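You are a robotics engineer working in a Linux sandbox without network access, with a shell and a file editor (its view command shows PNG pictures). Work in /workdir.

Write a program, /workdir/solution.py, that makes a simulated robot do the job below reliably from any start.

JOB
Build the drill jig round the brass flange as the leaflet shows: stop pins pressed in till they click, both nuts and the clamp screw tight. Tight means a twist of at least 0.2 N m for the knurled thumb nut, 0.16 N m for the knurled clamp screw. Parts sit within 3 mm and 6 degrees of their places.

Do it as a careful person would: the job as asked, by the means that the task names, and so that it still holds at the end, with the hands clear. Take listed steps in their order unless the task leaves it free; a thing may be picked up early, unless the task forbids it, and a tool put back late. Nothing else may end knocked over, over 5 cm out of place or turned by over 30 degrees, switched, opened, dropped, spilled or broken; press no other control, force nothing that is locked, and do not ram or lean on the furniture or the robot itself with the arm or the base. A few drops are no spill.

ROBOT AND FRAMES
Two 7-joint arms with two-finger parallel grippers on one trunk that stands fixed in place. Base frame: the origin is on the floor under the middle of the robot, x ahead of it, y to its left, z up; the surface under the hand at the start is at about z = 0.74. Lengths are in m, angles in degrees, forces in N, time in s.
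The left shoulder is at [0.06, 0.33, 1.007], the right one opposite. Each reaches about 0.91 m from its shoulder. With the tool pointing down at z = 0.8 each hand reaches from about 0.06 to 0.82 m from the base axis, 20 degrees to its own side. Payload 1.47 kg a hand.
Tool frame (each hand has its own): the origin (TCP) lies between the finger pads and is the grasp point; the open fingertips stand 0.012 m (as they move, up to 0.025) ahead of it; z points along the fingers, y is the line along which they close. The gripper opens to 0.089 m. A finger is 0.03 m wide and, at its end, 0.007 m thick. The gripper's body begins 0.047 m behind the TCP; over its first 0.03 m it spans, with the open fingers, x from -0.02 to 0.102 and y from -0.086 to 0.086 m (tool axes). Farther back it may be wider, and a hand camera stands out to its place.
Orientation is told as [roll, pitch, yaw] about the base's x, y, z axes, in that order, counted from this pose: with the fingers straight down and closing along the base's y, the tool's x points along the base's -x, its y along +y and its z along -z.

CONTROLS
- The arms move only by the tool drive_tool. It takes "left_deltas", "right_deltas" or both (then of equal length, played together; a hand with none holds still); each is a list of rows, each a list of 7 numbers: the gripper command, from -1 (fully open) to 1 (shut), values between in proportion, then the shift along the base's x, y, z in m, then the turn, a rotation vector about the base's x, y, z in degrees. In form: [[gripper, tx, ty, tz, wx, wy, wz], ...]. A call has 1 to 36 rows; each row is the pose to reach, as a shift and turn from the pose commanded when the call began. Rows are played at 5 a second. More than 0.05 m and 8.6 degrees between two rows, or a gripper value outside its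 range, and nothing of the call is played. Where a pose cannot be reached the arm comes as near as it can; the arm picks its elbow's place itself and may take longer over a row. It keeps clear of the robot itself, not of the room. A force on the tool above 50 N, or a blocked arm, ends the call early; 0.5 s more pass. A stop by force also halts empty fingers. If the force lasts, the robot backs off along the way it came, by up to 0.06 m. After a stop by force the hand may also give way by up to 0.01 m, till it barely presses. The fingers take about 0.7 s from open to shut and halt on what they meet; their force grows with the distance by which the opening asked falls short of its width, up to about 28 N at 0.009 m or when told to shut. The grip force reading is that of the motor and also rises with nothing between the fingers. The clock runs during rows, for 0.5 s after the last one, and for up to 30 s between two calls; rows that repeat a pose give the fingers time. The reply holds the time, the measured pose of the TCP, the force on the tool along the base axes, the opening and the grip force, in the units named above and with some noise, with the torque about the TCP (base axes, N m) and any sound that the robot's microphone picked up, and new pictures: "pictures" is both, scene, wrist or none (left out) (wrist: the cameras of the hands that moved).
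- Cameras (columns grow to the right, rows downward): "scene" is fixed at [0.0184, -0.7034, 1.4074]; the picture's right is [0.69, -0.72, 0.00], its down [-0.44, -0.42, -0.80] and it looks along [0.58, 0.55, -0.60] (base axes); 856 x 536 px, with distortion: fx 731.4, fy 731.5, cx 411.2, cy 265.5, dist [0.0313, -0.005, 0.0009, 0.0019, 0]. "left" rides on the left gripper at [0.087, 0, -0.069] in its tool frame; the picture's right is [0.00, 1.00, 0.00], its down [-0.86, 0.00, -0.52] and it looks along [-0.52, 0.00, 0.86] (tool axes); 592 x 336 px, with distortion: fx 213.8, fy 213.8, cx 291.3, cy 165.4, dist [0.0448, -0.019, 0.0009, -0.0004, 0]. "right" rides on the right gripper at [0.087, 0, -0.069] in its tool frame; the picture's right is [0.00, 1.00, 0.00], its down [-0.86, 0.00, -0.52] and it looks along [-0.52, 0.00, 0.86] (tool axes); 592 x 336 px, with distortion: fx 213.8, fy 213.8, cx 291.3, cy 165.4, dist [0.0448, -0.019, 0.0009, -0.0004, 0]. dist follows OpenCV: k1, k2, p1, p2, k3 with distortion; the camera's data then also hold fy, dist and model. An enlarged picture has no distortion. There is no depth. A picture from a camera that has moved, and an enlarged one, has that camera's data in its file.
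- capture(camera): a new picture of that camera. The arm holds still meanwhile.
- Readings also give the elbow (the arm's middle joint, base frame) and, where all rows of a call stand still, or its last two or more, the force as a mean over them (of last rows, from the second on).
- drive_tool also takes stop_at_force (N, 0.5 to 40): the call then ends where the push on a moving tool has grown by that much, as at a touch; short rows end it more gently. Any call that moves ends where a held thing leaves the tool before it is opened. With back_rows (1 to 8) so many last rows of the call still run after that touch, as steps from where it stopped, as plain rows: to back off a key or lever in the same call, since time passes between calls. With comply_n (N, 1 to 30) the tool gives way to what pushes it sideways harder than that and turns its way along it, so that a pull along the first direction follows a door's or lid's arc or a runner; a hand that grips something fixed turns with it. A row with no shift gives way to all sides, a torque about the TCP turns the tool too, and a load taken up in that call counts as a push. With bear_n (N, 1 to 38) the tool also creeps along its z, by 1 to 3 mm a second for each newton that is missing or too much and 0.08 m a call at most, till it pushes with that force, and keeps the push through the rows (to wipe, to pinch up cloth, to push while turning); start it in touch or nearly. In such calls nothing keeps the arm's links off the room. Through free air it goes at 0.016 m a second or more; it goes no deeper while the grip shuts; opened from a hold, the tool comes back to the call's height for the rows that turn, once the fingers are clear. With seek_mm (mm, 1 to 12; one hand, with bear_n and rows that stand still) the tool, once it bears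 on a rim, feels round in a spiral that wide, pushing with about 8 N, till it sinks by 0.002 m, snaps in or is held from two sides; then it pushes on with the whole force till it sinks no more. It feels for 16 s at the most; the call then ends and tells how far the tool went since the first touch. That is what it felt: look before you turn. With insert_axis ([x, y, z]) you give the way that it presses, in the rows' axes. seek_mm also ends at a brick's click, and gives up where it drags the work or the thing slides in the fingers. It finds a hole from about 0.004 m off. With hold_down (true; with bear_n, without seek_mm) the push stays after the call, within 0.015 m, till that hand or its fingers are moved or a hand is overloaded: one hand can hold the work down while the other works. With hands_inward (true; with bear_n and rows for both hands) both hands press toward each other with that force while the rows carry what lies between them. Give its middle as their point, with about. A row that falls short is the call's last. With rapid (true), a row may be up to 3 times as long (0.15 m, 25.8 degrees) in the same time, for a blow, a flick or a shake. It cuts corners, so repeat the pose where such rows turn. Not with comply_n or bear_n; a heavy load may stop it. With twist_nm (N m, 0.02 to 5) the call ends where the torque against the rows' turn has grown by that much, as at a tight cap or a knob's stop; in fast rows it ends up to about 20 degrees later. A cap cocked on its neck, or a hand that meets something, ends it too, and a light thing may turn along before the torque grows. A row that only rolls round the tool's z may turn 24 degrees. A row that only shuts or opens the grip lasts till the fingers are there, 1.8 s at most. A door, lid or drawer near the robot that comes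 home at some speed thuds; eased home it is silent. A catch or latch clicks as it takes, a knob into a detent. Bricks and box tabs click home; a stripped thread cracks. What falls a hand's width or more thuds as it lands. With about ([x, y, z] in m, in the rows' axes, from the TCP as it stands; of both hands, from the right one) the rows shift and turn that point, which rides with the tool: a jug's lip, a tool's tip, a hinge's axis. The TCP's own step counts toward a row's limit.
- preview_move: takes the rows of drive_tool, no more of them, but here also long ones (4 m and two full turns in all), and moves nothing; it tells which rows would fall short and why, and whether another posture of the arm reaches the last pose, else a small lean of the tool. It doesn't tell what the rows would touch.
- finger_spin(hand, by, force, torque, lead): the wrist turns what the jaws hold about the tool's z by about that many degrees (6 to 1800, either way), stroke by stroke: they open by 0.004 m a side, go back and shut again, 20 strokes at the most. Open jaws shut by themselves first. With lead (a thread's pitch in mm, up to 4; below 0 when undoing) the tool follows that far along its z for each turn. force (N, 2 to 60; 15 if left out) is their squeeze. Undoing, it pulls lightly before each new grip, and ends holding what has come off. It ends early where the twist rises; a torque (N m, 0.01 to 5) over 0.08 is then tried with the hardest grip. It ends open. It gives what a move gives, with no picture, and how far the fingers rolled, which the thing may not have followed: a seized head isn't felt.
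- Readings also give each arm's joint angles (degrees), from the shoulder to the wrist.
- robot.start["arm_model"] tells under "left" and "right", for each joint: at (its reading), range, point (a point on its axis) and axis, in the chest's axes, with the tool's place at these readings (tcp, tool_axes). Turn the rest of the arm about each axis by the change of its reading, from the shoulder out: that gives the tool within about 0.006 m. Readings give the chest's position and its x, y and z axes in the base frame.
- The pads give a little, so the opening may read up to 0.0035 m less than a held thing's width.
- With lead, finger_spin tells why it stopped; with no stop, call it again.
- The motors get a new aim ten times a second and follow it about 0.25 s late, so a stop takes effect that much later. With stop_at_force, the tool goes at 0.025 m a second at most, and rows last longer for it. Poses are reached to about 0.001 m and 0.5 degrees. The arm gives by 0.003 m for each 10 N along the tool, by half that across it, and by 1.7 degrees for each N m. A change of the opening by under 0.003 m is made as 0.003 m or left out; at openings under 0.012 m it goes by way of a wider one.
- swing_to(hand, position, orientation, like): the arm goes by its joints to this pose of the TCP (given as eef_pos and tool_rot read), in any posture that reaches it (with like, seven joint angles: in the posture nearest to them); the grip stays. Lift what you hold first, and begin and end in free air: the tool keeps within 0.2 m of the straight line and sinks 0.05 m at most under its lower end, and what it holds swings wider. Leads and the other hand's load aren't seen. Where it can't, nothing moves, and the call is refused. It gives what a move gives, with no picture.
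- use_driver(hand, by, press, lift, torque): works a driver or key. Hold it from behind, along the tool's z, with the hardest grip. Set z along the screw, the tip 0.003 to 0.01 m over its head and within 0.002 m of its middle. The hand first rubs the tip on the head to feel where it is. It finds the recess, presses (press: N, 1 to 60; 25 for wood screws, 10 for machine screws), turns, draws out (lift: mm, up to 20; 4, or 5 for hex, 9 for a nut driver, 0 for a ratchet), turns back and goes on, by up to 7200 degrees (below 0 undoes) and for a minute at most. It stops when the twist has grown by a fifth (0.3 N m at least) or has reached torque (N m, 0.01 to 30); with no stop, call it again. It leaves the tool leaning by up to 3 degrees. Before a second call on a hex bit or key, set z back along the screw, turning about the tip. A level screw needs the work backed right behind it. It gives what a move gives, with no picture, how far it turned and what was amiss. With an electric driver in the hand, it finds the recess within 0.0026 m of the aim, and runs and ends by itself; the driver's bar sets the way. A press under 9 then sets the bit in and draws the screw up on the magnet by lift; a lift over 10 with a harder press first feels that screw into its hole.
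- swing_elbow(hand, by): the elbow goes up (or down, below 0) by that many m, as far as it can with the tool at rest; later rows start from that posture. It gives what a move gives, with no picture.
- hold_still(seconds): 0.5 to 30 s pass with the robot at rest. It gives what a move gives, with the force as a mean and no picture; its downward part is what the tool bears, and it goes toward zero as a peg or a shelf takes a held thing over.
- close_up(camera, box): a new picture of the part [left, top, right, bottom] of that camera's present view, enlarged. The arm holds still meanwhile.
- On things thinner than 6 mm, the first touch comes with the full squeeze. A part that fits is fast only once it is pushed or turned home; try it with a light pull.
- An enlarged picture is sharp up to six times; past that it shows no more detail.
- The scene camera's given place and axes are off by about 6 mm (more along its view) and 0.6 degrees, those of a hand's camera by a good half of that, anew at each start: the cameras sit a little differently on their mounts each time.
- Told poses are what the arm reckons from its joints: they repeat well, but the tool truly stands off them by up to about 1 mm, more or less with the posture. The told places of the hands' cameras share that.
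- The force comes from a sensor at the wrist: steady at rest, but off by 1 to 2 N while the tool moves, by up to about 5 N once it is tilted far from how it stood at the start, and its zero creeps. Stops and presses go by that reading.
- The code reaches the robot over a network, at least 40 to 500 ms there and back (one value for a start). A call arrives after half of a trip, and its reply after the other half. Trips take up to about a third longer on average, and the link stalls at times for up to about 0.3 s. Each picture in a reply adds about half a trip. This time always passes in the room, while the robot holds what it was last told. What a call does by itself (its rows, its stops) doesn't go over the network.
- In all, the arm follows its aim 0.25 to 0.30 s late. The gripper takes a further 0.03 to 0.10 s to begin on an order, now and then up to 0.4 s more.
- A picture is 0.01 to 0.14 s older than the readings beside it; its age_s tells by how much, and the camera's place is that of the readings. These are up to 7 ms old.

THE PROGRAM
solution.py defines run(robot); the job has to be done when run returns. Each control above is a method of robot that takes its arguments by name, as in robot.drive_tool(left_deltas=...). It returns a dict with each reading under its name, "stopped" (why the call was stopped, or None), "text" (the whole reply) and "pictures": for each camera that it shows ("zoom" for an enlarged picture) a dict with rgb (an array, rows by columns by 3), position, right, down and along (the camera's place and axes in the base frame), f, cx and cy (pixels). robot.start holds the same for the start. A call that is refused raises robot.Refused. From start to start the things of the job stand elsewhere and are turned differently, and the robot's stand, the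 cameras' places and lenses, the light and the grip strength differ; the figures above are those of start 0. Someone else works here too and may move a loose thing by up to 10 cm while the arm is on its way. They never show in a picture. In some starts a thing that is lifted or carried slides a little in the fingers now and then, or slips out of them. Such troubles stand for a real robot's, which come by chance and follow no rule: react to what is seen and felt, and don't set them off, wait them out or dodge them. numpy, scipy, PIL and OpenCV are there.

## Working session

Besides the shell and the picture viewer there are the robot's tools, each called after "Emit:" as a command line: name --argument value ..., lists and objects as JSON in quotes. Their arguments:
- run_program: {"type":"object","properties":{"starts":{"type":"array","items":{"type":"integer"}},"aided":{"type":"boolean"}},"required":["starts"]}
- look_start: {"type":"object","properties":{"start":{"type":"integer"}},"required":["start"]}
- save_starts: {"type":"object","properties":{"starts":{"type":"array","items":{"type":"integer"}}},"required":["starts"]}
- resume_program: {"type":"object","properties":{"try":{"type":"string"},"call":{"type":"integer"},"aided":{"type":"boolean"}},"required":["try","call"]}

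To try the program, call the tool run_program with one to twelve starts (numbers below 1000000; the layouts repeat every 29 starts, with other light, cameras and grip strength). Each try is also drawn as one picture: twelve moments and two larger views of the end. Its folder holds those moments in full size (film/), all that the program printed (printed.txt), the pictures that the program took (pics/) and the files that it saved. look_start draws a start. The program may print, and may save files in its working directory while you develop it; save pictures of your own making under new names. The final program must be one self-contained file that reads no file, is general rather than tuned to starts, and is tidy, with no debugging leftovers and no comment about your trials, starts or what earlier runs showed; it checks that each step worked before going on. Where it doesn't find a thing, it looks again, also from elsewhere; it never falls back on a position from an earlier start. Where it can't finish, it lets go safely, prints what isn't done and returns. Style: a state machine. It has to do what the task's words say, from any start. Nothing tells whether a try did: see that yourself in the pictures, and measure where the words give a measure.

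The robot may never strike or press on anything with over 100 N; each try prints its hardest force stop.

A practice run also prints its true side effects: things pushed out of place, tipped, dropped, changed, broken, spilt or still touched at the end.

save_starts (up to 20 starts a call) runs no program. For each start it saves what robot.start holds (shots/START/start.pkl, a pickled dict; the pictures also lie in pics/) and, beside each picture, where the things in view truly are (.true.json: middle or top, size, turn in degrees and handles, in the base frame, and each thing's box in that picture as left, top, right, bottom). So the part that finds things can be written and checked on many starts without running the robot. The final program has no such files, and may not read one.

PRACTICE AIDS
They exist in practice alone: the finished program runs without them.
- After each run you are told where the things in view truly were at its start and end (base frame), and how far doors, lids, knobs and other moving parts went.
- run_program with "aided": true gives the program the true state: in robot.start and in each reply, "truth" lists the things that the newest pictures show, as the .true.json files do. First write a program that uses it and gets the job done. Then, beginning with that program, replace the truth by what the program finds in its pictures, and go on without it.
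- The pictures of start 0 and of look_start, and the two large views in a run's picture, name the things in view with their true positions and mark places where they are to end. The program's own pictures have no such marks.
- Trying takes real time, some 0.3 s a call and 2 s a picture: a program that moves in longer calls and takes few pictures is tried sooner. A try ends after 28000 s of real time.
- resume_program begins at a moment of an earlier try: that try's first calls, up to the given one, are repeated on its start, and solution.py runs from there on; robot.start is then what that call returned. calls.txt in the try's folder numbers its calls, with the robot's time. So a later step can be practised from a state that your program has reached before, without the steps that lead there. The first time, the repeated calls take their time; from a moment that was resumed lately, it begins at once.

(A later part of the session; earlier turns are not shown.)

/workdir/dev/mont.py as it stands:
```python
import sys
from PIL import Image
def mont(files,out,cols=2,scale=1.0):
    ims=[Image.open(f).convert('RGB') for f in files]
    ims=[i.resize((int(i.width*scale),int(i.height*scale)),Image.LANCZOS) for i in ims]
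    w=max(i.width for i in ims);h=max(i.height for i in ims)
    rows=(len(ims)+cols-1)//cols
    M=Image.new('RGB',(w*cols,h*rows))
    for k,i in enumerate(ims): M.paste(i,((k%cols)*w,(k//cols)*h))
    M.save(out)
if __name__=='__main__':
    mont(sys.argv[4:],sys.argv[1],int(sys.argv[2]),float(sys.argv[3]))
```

View /workdir/tmp/lay0.png

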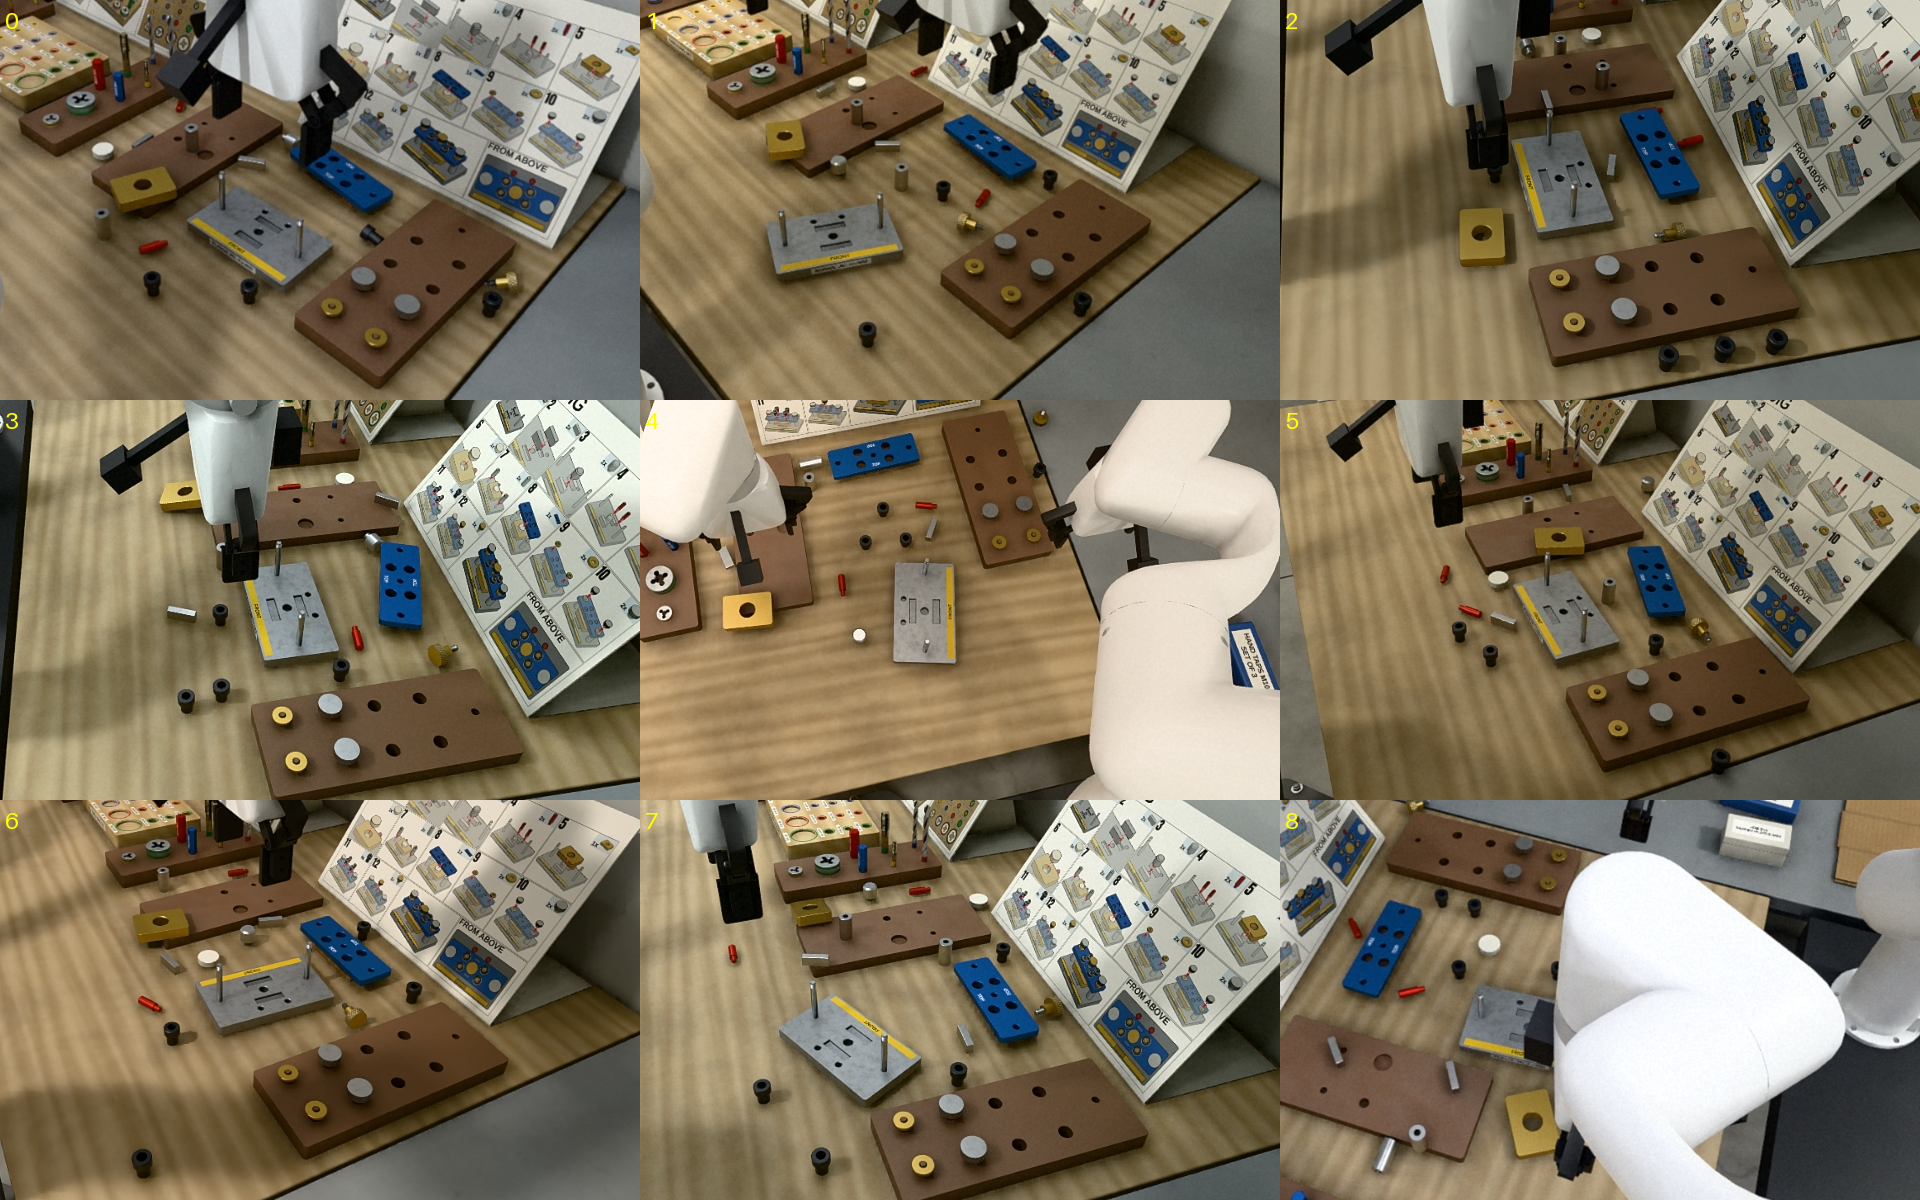

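View /workdir/tmp/lay9.png

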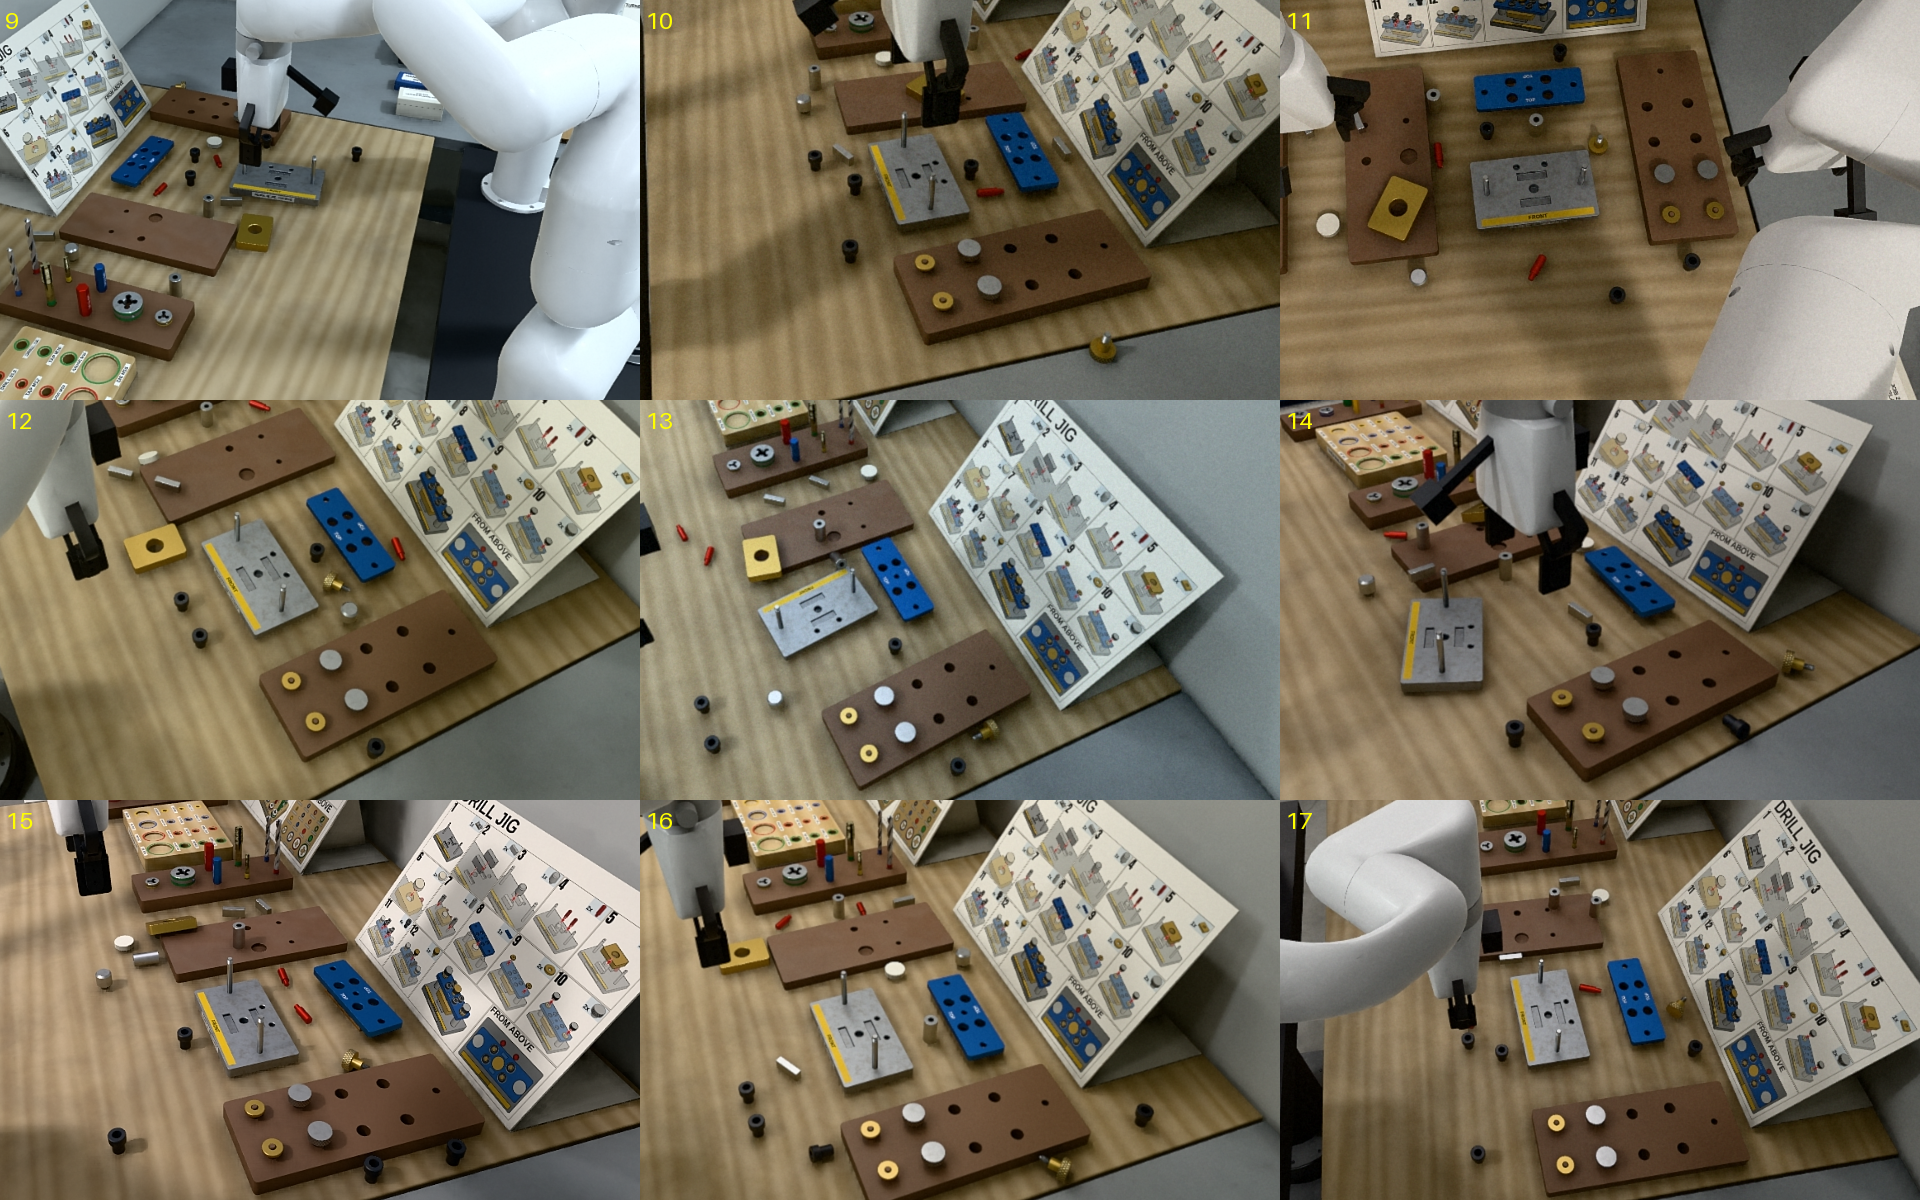

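View /workdir/tmp/lay18.png

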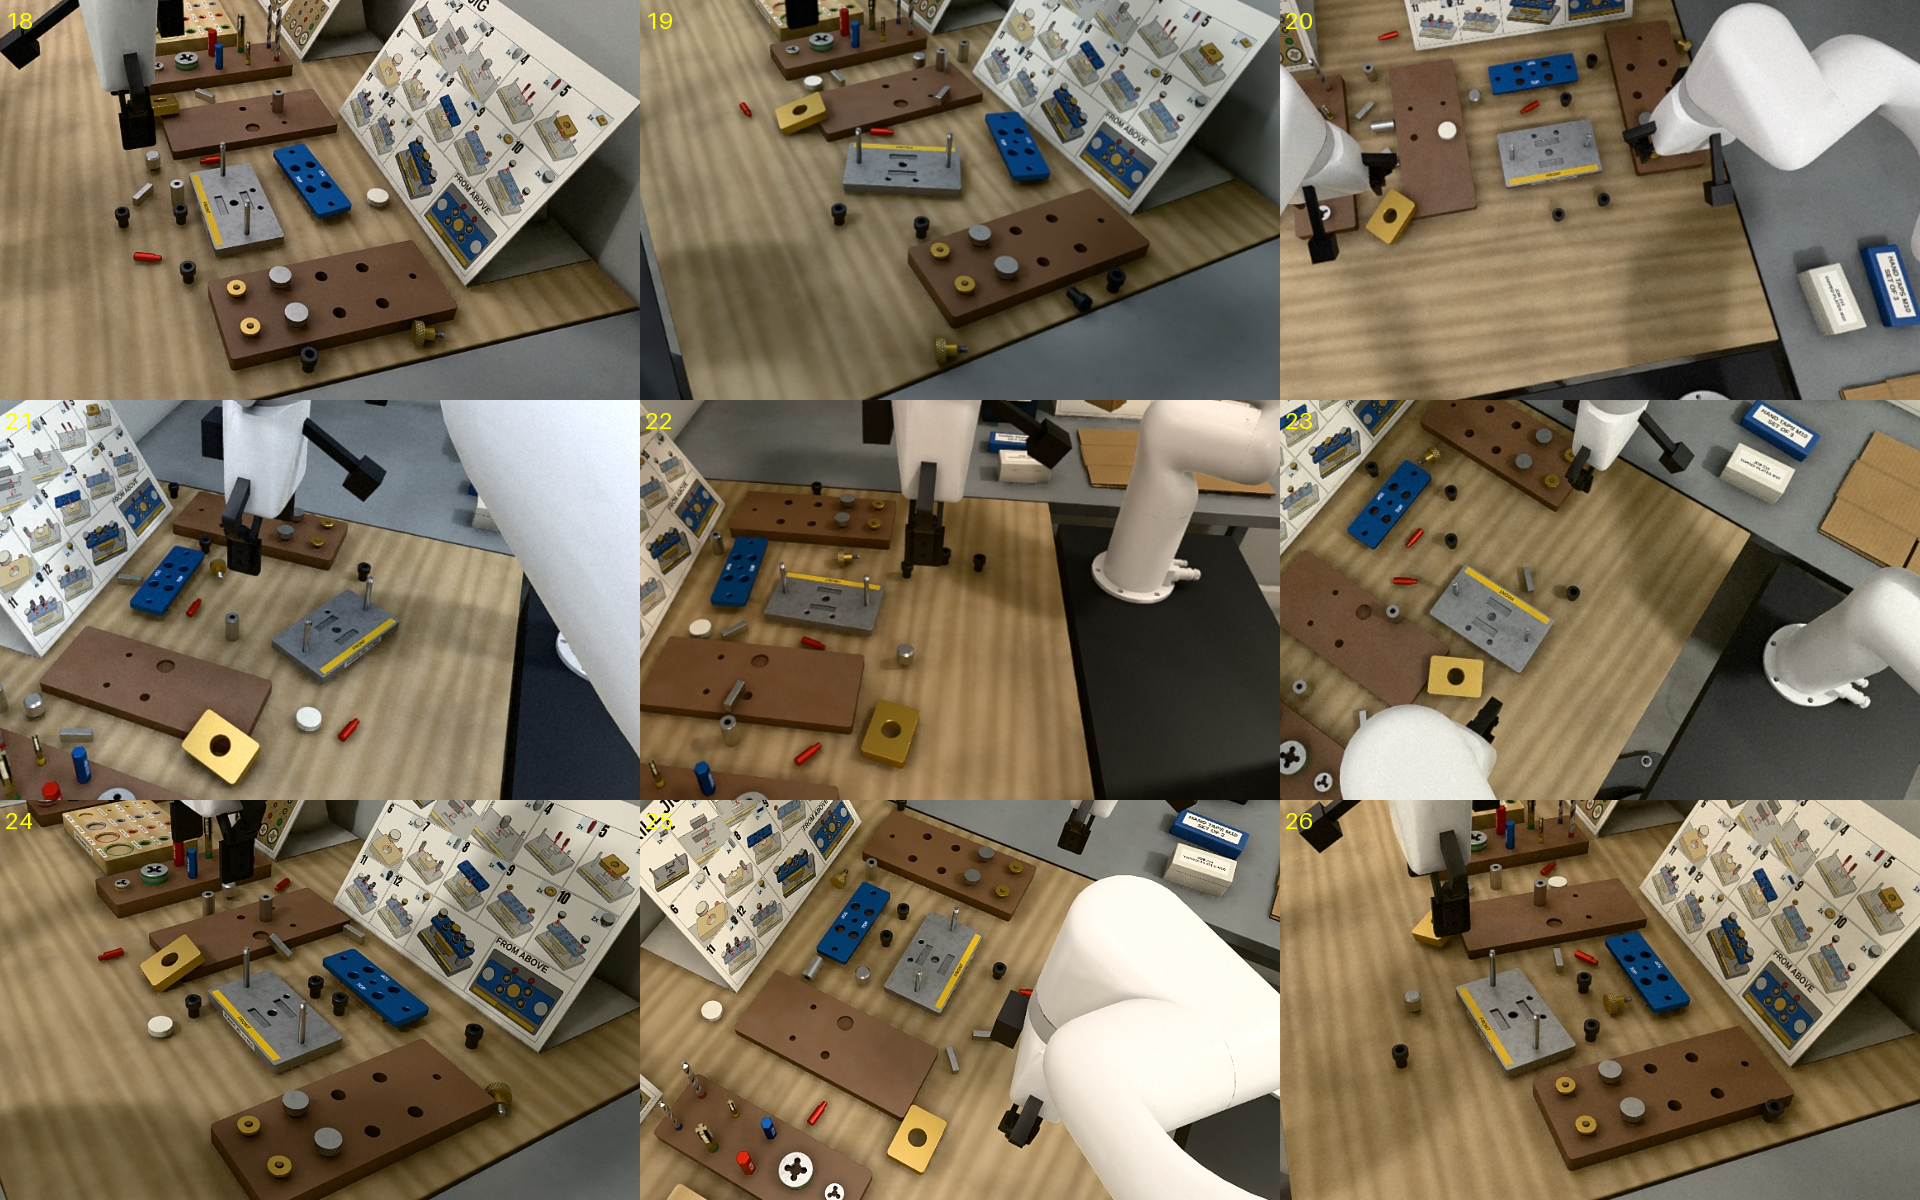

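```bash
cd /workdir
cat > dev/x.py <<'E'
import numpy as np, pickle, time
from scipy.spatial.transform import Rotation as Rot
R0=np.diag([-1.,1,-1])
def rpy(r,p,y): return Rot.from_euler('xyz',[r,p,y],degrees=True).as_matrix()@R0
class X:
    def __init__(s,robot):
        s.robot=robot; s.r=robot.start; s.g={h:s.w2g(s.r[h+'_gripper_width']) for h in('left','right')}
    def w2g(s,w): return float(np.clip(1-2*w/0.089,-1,1))
    def pose(s,h): return np.array(s.r[h+'_eef_pos']),rpy(*s.r[h+'_tool_rot'])
    def call(s,name,**k):
        t=time.time(); r=getattr(s.robot,name)(**k)
        if 'right_eef_pos' in r: s.r=r
        s.dt=time.time()-t
        return r
    def go(s,h,p=None,R=None,w=None,step=0.04,hold=0,via=None,**k):
        p0,R_0=s.pose(h)
        if w is not None: s.g[h]=s.w2g(w)
        d=np.zeros(3) if p is None else np.array(p)-p0
        rv=np.zeros(3) if R is None else Rot.from_matrix(R@R_0.T).as_rotvec(degrees=True)
        n=int(max(1,np.ceil(np.linalg.norm(d)/step),np.ceil(np.linalg.norm(rv)/8)))
        rows=[[s.g[h],*(d*i/n),*(rv*i/n)] for i in range(1,n+1)]
        rows+=[rows[-1]]*hold
        k.setdefault('pictures','none')
        return s.call('drive_tool',**{h+'_deltas':[[float(v) for v in r] for r in rows]},**k)
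    def show(s,h,tag=''):
        r=s.r
        extra=[l for l in r['text'].split('\n') if not l.startswith(('left_','right_','chest','clock','left joints','right joints'))]
        print(tag,r['clock'],r[h+'_eef_pos'],r[h+'_tool_rot'],'F',r[h+'_ft_force'],'M',r[h+'_moment'],'w',r[h+'_gripper_width'],r[h+'_grip_force'],r['stopped'],extra,'dt %.1f'%s.dt)
    def zoom(s,h,P,z=3,cam=None):
        p,R=s.pose(cam or h)
        c=p+R@[0.087,0,-0.069]; A=np.array([R@[0,1,0],R@[-0.8556,0,-0.5177],R@[-0.5177,0,0.8556]])
        q=A@(np.array(P)-c); u=291.3+213.8*q[0]/q[2]; v=165.4+213.8*q[1]/q[2]
        a,b=296/z,168/z
        u=np.clip(u,a,592-a); v=np.clip(v,b,336-b)
        return s.call('close_up',camera=h,box=[float(u-a),float(v-b),float(u+a),float(v+b)])
E
cat > solution.py <<'E'
import sys; sys.path.insert(0,'/workdir/dev')
from x import *
import os
def run(robot):
    print(os.getcwd())
    x=X(robot)
    x.go('left',[0.3,0.3,1.1])
    B=np.array([0.545,-0.233,0.756])
    for yaw in [0,60,-60,120,-120]:
        R=rpy(0,0,yaw)
        x.go('right',B+[0,0,0.12]+R@[-0.04,0,0],R,hold=1); x.show('right')
        r=x.zoom('right',B,1.7); print(x.dt,[t['name'] for t in r.get('truth',[])])
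        if abs(yaw)==120: x.go('right',None,rpy(0,0,0))
    for P in [[0.555,-0.42,0.77],[0.67,-0.50,0.755],[0.712,-0.237,0.766]]:
        R=rpy(0,0,0)
        x.go('right',np.array(P)+[-0.04,0,0.11],R,hold=1); x.show('right')
        r=x.zoom('right',P,2); print(x.dt,r.get('truth',[]))
    x.go('right',[0.4,-0.15,1.0],rpy(0,0,0))
    x.go('left',[0.42,0.10,0.98],rpy(-60,0,0)@Rot.from_euler('z',0,degrees=True).as_matrix()); x.show('left')
    x.go('right',[0.4,-0.15,1.0],rpy(0,0,90),pictures='both');x.show('right')
    for w in [0.089,0.056,0.02]:
        x.go('right',w=w,hold=3);x.show('right')
        x.zoom('left',[0.4,-0.15,1.02],2)
    x.go('right',[0.4,-0.15,1.0],rpy(0,0,0),pictures='both');x.show('right')
    x.zoom('left',[0.38,-0.15,1.04],2)
E
```

```text
(no output)
```

Emit:
run_program --starts '[0]' --aided true

```text
start 0: the program ran to its end; ended at 49 s after 30 calls; force stops 0; side effects: none; picture: runs/006_start0/film.png
truly, at the start (base frame, m): jig base middle [0.545, -0.233, 0.78], turned -90.0 degrees; rest bar middle [0.579, 0.038, 0.748], turned -175.0 degrees; spacer pillar middle [0.611, -0.039, 0.778], turned -87.0 degrees; thick washer middle [0.496, -0.388, 0.774], turned -91.0 degrees; rest bar middle [0.656, -0.119, 0.748], turned -62.0 degrees; spacer pillar middle [0.413, -0.077, 0.76], turned 79.0 degrees; thick washer middle [0.494, -0.448, 0.774], turned -91.0 degrees; centre spigot middle [0.735, -0.128, 0.752], turned 180.0 degrees; brass flange middle [0.493, -0.065, 0.766], turned -23.0 degrees; clamp pad middle [0.523, 0.065, 0.747], turned -178.0 degrees; drill bush middle [0.647, -0.341, 0.749], turned 31.0 degrees; drill bush middle [0.39, -0.201, 0.754], turned 39.0 degrees; drill bush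 middle [0.64, -0.509, 0.754], turned -85.0 degrees; drill bush middle [0.461, -0.294, 0.754], turned 20.0 degrees; bush plate middle [0.712, -0.237, 0.761], turned -100.0 degrees; stop pin middle [0.44, -0.145, 0.746], turned -22.0 degrees
truly, at the end (base frame, m): jig base middle [0.545, -0.233, 0.78], turned -90.0 degrees; rest bar middle [0.579, 0.038, 0.748], turned -175.0 degrees; spacer pillar middle [0.611, -0.039, 0.778], turned -87.0 degrees; thick washer middle [0.496, -0.388, 0.774], turned -91.0 degrees; rest bar middle [0.656, -0.119, 0.748], turned -62.0 degrees; spacer pillar middle [0.413, -0.077, 0.76], turned 79.0 degrees; thick washer middle [0.494, -0.448, 0.774], turned -91.0 degrees; centre spigot middle [0.735, -0.128, 0.752], turned 180.0 degrees; brass flange middle [0.493, -0.065, 0.766], turned -23.0 degrees; clamp pad middle [0.523, 0.065, 0.747], turned -178.0 degrees; drill bush middle [0.647, -0.341, 0.749], turned 31.0 degrees; drill bush middle [0.39, -0.201, 0.754], turned 39.0 degrees; drill bush middle [0.64, -0.509, 0.754], turned -85.0 degrees; drill bush middle [0.461, -0.294, 0.754], turned 20.0 degrees; bush plate middle [0.712, -0.237, 0.761], turned -100.0 degrees; stop pin middle [0.44, -0.145, 0.746], turned -22.0 degrees
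ize': [0.024, 0.024, 0.004], 'yaw': -91.0, 'tilt': 0, 'foot_top_z': [0.772, 0.776]}, {'name': 'rest bar', 'centre': [0.656, -0.119, 0.748], 'size': [0.04, 0.01, 0.016], 'yaw': -62.0, 'tilt': 0, 'foot_top_z': [0.74, 0.756]}, {'name': 'spacer pillar', 'centre': [0.413, -0.077, 0.76], 'size': [0.02, 0.02, 0.04], 'yaw': 79.0, 'tilt': 0, 'foot_top_z': [0.74, 0.78]}, {'name': 'thick washer', 'centre': [0.494, -0.448, 0.774], 'size': [0.024, 0.024, 0.004], 'yaw': -91.0, 'tilt': 0, 'foot_top_z': [0.772, 0.776]}, {'name': 'centre spigot', 'centre': [0.735, -0.128, 0.752], 'size': [0.024, 0.024, 0.03], 'yaw': 180.0, 'tilt': 90, 'foot_top_z': [0.736, 0.768]}, {'name': 'brass flange', 'centre': [0.493, -0.065, 0.766], 'size': [0.08, 0.056, 0.016], 'yaw': -23.0, 'tilt': 0, 'foot_top_z': [0.758, 0.774]}, {'name': 'clamp pad', 'centre': [0.523, 0.065, 0.747], 'size': [0.031, 0.031, 0.014], 'yaw': -178.0, 'tilt': 0, 'foot_top_z': [0.74, 0.754]}, {'name': 'drill bush', 'centre': [0.647, -0.341, 0.749], 'size': [0.021, 0.021, 0.028], 'yaw': 31.0, 'tilt': 80, 'foot_top_z': [0.734, 0.764]}, {'name': 'drill bush', 'centre': [0.39, -0.201, 0.754], 'size': [0.021, 0.021, 0.028], 'yaw': 39.0, 'tilt': 0, 'foot_top_z': [0.74, 0.768]}, {'name': 'drill bush', 'centre': [0.64, -0.509, 0.754], 'size': [0.021, 0.021, 0.028], 'yaw': -85.0, 'tilt': 0, 'foot_top_z': [0.74, 0.768]}, {'name': 'drill bush', 'centre': [0.461, -0.294, 0.754], 'size': [0.021, 0.021, 0.028], 'yaw': 20.0, 'tilt': 0, 'foot_top_z': [0.74, 0.768]}, {'name': 'bush plate', 'centre': [0.712, -0.237, 0.761], 'size': [0.16, 0.056, 0.01], 'yaw': -100.0, 'tilt': 0, 'foot_top_z': [0.756, 0.766]}, {'name': 'stop pin', 'centre': [0.44, -0.145, 0.746], 'size': [0.012, 0.012, 0.038], 'yaw': -22.0, 'tilt': 90, 'foot_top_z': [0.74, 0.752]}]
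 35.7 [0.4192, 0.0999, 0.9796] [-59.9, 0.1, -0.1] F [0.4, 0.4, 0.2] M [-0.02, 0.01, -0.05] w 0.0889 0.0 None [] dt 2.4
 38.8 [0.3998, -0.1493, 0.9999] [0.2, 0.0, 90.1] F [-0.4, 0.1, -0.4] M [-0.01, -0.07, 0.0] w 0.0889 0.1 None [] dt 5.1
 40.5 [0.3997, -0.1494, 0.9999] [0.1, 0.0, 89.9] F [-0.4, 0.0, -0.2] M [0.0, -0.07, 0.0] w 0.0889 0.0 None [] dt 1.9
 42.6 [0.3997, -0.1494, 0.9999] [0.1, 0.0, 89.9] F [-0.4, 0.0, -0.1] M [0.0, -0.07, 0.0] w 0.0562 0.1 None [] dt 1.6
 44.8 [0.3997, -0.1494, 0.9999] [0.1, 0.0, 89.9] F [-0.3, 0.0, 0.0] M [0.0, -0.06, 0.01] w 0.0202 0.0 None [] dt 2.4
 48.1 [0.4001, -0.1505, 1.0] [-0.3, -0.1, 0.1] F [0.2, 0.0, -0.1] M [0.01, 0.01, 0.0] w 0.0202 0.1 None [] dt 3.8
```

```bash
cd /workdir; cut -c1-260 runs/006_start0/printed.txt; ls runs/006_start0/pics | grep png | tr '\n' ' '; P=runs/006_start0/pics; python3 dev/mont.py tmp/a.png 3 1 $(ls $P/*zoom.png)
```

```text
/workdir/runs/006_start0
 5.0 [0.5847, -0.2335, 0.8762] [0.0, 0.1, 0.0] F [0.1, 0.3, 0.3] M [-0.06, 0.01, 0.01] w 0.0889 0.1 None [] dt 2.1
0.7352080345153809 ['jig base', 'rest bar', 'spacer pillar', 'thick washer', 'rest bar', 'spacer pillar', 'thick washer', 'centre spigot', 'brass flange', 'clamp pad', 'drill bush', 'drill bush', 'drill bush', 'drill bush', 'bush plate', 'stop pin']
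 7.7 [0.5652, -0.1978, 0.876] [0.1, 0.0, 59.9] F [0.0, 0.2, 0.1] M [-0.02, -0.02, 0.01] w 0.0889 0.0 None [] dt 3.6
0.7103049755096436 ['jig base', 'rest bar', 'spacer pillar', 'thick washer', 'rest bar', 'spacer pillar', 'thick washer', 'centre spigot', 'brass flange', 'clamp pad', 'drill bush', 'drill bush', 'drill bush', 'drill bush', 'bush plate', 'stop pin']
 11.4 [0.565, -0.2523, 0.8754] [0.1, -0.3, -33.2] F [0.3, 0.4, 0.2] M [-0.06, 0.04, 0.01] w 0.0889 0.0 None ['right hand out of reach, approached as far as the arm can: row 13 (row 13: joint 7 at its end (1 is at the shoulder); short by 0.006 m and 11.0 degree
0.8978297710418701 ['jig base', 'rest bar', 'spacer pillar', 'thick washer', 'rest bar', 'spacer pillar', 'thick washer', 'centre spigot', 'brass flange', 'clamp pad', 'drill bush', 'drill bush', 'drill bush', 'drill bush', 'bush plate', 'stop pin']
 16.6 [0.5246, -0.1986, 0.8768] [-0.3, 0.1, 120.1] F [0.0, 0.2, -0.1] M [-0.03, -0.03, 0.01] w 0.0889 0.0 None [] dt 6.0
1.047248125076294 ['jig base', 'rest bar', 'spacer pillar', 'thick washer', 'rest bar', 'spacer pillar', 'thick washer', 'centre spigot', 'brass flange', 'clamp pad', 'drill bush', 'drill bush', 'drill bush', 'drill bush', 'bush plate', 'stop pin']
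 22.5 [0.5241, -0.2193, 0.8755] [0.0, 0.2, -31.7] F [0.0, 0.3, -0.1] M [-0.03, -0.01, 0.01] w 0.0889 0.0 None ['right hand out of reach, approached as far as the arm can: row 5 (row 5: joint 7 at its end (1 is at the shoulder); short by 0.003 m and 8.0 degrees
1.014526605606079 ['jig base', 'rest bar', 'spacer pillar', 'thick washer', 'rest bar', 'spacer pillar', 'thick washer', 'centre spigot', 'brass flange', 'clamp pad', 'drill bush', 'drill bush', 'drill bush', 'drill bush', 'bush plate', 'stop pin']
 26.4 [0.5146, -0.4205, 0.8792] [0.0, -0.1, 0.1] F [0.0, 0.5, 0.4] M [-0.06, -0.01, 0.0] w 0.0889 0.0 None [] dt 2.8
0.6656575202941895 [{'name': 'jig base', 'centre': [0.545, -0.233, 0.78], 'size': [0.17, 0.1, 0.08], 'yaw': -90.0, 'tilt': 0, 'foot_top_z': [0.74, 0.82]}, {'name': 'rest bar', 'centre': [0.579, 0.038, 0.748], 'size': [0.04, 0.01, 0.016], 'yaw': -175.0, 'tilt':
 28.3 [0.6301, -0.5, 0.8654] [0.0, -0.1, 0.1] F [-0.1, 0.3, 0.1] M [-0.05, -0.03, 0.0] w 0.0889 0.0 None [] dt 1.5
0.919440746307373 [{'name': 'jig base', 'centre': [0.545, -0.233, 0.78], 'size': [0.17, 0.1, 0.08], 'yaw': -90.0, 'tilt': 0, 'foot_top_z': [0.74, 0.82]}, {'name': 'rest bar', 'centre': [0.579, 0.038, 0.748], 'size': [0.04, 0.01, 0.016], 'yaw': -175.0, 'tilt': 
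 30.9 [0.6721, -0.2362, 0.8759] [-0.1, -0.1, 0.1] F [-0.1, -0.1, -0.1] M [0.02, -0.03, 0.01] w 0.0889 0.0 None [] dt 3.1
0.621511697769165 [{'name': 'jig base', 'centre': [0.545, -0.233, 0.78], 'size': [0.17, 0.1, 0.08], 'yaw': -90.0, 'tilt': 0, 'foot_top_z': [0.74, 0.82]}, {'name': 'rest bar', 'centre': [0.579, 0.038, 0.748], 'size': [0.04, 0.01, 0.016], 'yaw': -175.0, 'tilt': 
 35.7 [0.4192, 0.0999, 0.9796] [-59.9, 0.1, -0.1] F [0.4, 0.4, 0.2] M [-0.02, 0.01, -0.05] w 0.0889 0.0 None [] dt 2.4
 38.8 [0.3998, -0.1493, 0.9999] [0.2, 0.0, 90.1] F [-0.4, 0.1, -0.4] M [-0.01, -0.07, 0.0] w 0.0889 0.1 None [] dt 5.1
 40.5 [0.3997, -0.1494, 0.9999] [0.1, 0.0, 89.9] F [-0.4, 0.0, -0.2] M [0.0, -0.07, 0.0] w 0.0889 0.0 None [] dt 1.9
 42.6 [0.3997, -0.1494, 0.9999] [0.1, 0.0, 89.9] F [-0.4, 0.0, -0.1] M [0.0, -0.07, 0.0] w 0.0562 0.1 None [] dt 1.6
 44.8 [0.3997, -0.1494, 0.9999] [0.1, 0.0, 89.9] F [-0.3, 0.0, 0.0] M [0.0, -0.06, 0.01] w 0.0202 0.0 None [] dt 2.4
 48.1 [0.4001, -0.1505, 1.0] [-0.3, -0.1, 0.1] F [0.2, 0.0, -0.1] M [0.01, 0.01, 0.0] w 0.0202 0.1 None [] dt 3.8
000_left.png 000_right.png 000_scene.png 003_zoom.png 006_zoom.png 009_zoom.png 012_zoom.png 016_zoom.png 019_zoom.png 022_zoom.png 024_zoom.png 028_right.png 028_scene.png 030_zoom.png 032_zoom.png 035_zoom.png 036_right.png 036_scene.png 037_zoom.png 
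```

View /workdir/tmp/a.png

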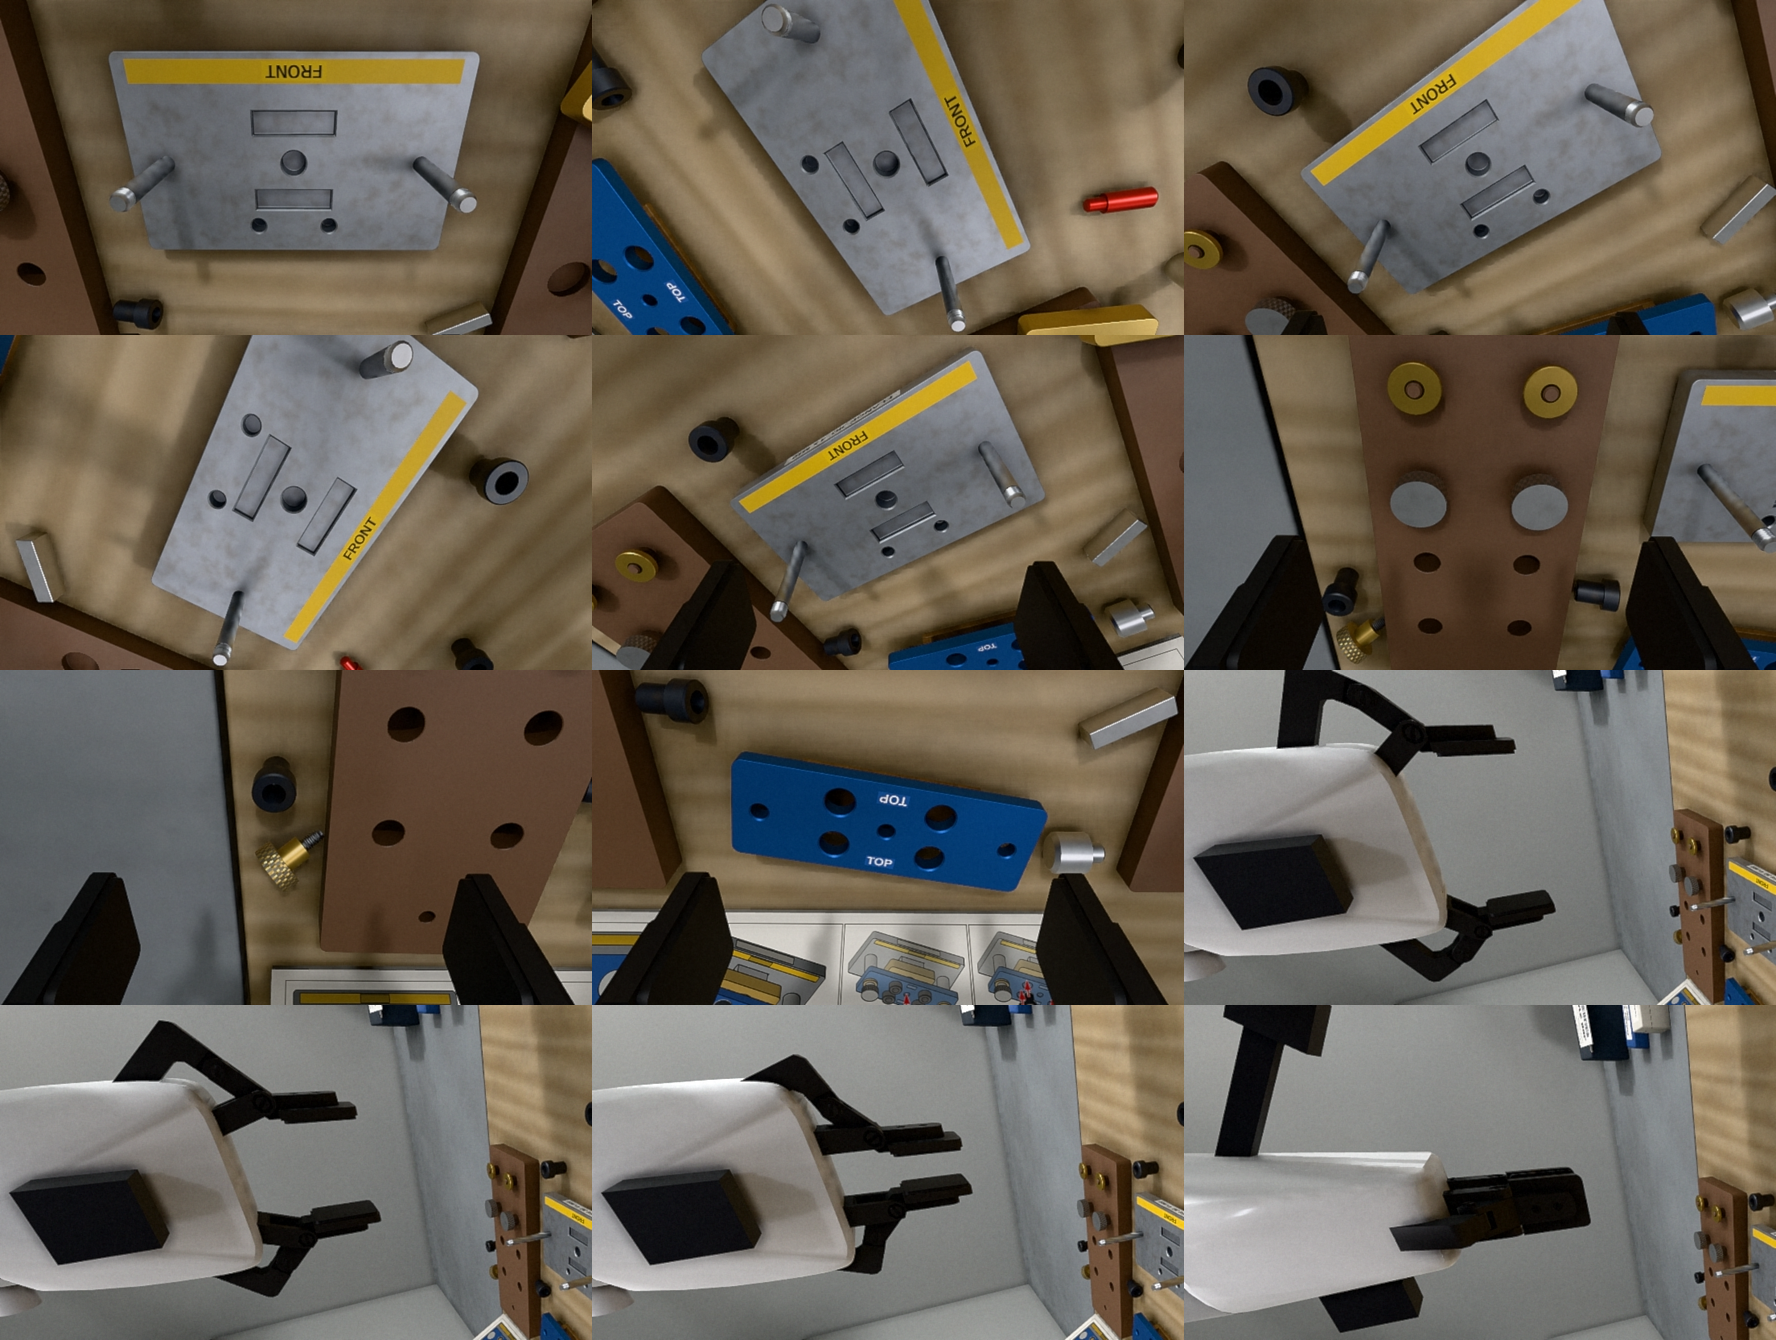

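```bash
cd /workdir; cat > dev/kin0.py <<'E'
import numpy as np,pickle
from scipy.spatial.transform import Rotation as Rot
d=pickle.load(open('/workdir/shots/0/start.pkl','rb'))
for h in ['left','right']:
    m=d['arm_model'][h]
    P=np.array(m['point']);A=np.array(m['axis']);A/=np.linalg.norm(A,axis=1)[:,None];tcp=np.array(m['tcp']);ax=np.array(m['tool_axes']).T
    # to zero config
    for j in range(7):
        R=Rot.from_rotvec(A[j]*np.radians(-m['at'][j])).as_matrix();o=P[j].copy()
        P[j+1:]=(P[j+1:]-o)@R.T+o;A[j+1:]=A[j+1:]@R.T;tcp=R@(tcp-o)+o;ax=R@ax
    print(h);print(np.round(P,4));print(np.round(A,3));print(tcp.round(4));print(ax.round(3))
E
python3 dev/kin0.py
cat > solution.py <<'E'
import sys; sys.path.insert(0,'/workdir/dev')
from x import *
def run(robot):
    t0=time.time()
    x=X(robot)
    def both(pl,pr):
        rows={}
        ds={h:np.array(p)-x.pose(h)[0] for h,p in(('left',pl),('right',pr))}
        n=int(np.ceil(max(np.linalg.norm(d) for d in ds.values())/0.048))
        x.call('drive_tool',pictures='none',**{h+'_deltas':[[-1.0,*map(float,d*i/n),0,0,0] for i in range(1,n+1)]+[[-1.0,*map(float,d),0,0,0]] for h,d in ds.items()})
        x.show('right');x.show('left')
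    def tiles(h):
        for v in(0,108):
            for u in(98,292):
                x.call('close_up',camera=h,box=[u,v,u+197,v+112])
    both([0.42,0.10,1.05],[0.42,-0.45,1.05]);tiles('left');tiles('right')
    both([0.70,0.10,1.05],[0.70,-0.45,1.05]);tiles('left');tiles('right')
    both([0.45,0.30,1.05],[0.69,-0.18,1.05]);tiles('right')
    both([0.35,0.30,1.05],[0.42,-0.18,1.05]);tiles('right')
    print('real',time.time()-t0,t0)
E
```

```text
left
[[ 0.06    0.33    0.    ]
 [ 0.06    0.33    0.    ]
 [ 0.06    0.33    0.293 ]
 [ 0.1125  0.33    0.293 ]
 [ 0.0349  0.33    0.6355]
 [ 0.0349  0.33    0.6355]
 [-0.0411  0.33    0.7325]]
[[ 0.  0. -1.]
 [-0.  1.  0.]
 [ 0.  0. -1.]
 [-0.  1.  0.]
 [ 0. -0. -1.]
 [ 0.  1.  0.]
 [-0. -0. -1.]]
[-0.0411  0.3301  0.8823]
[[-1. -0.  0.]
 [ 0. -1.  0.]
 [ 0.  0.  1.]]
right
[[ 0.06   -0.33    0.    ]
 [ 0.06   -0.33    0.    ]
 [ 0.06   -0.33    0.293 ]
 [ 0.1125 -0.33    0.293 ]
 [ 0.035  -0.33    0.6356]
 [ 0.035  -0.33    0.6356]
 [-0.0411 -0.33    0.7325]]
[[ 0.  0.  1.]
 [ 0.  1.  0.]
 [-0. -0.  1.]
 [-0.  1.  0.]
 [-0. -0.  1.]
 [-0.  1.  0.]
 [-0. -0.  1.]]
[-0.0412 -0.33    0.8823]
[[-1.  0. -0.]
 [-0. -1. -0.]
 [-0. -0.  1.]]
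```

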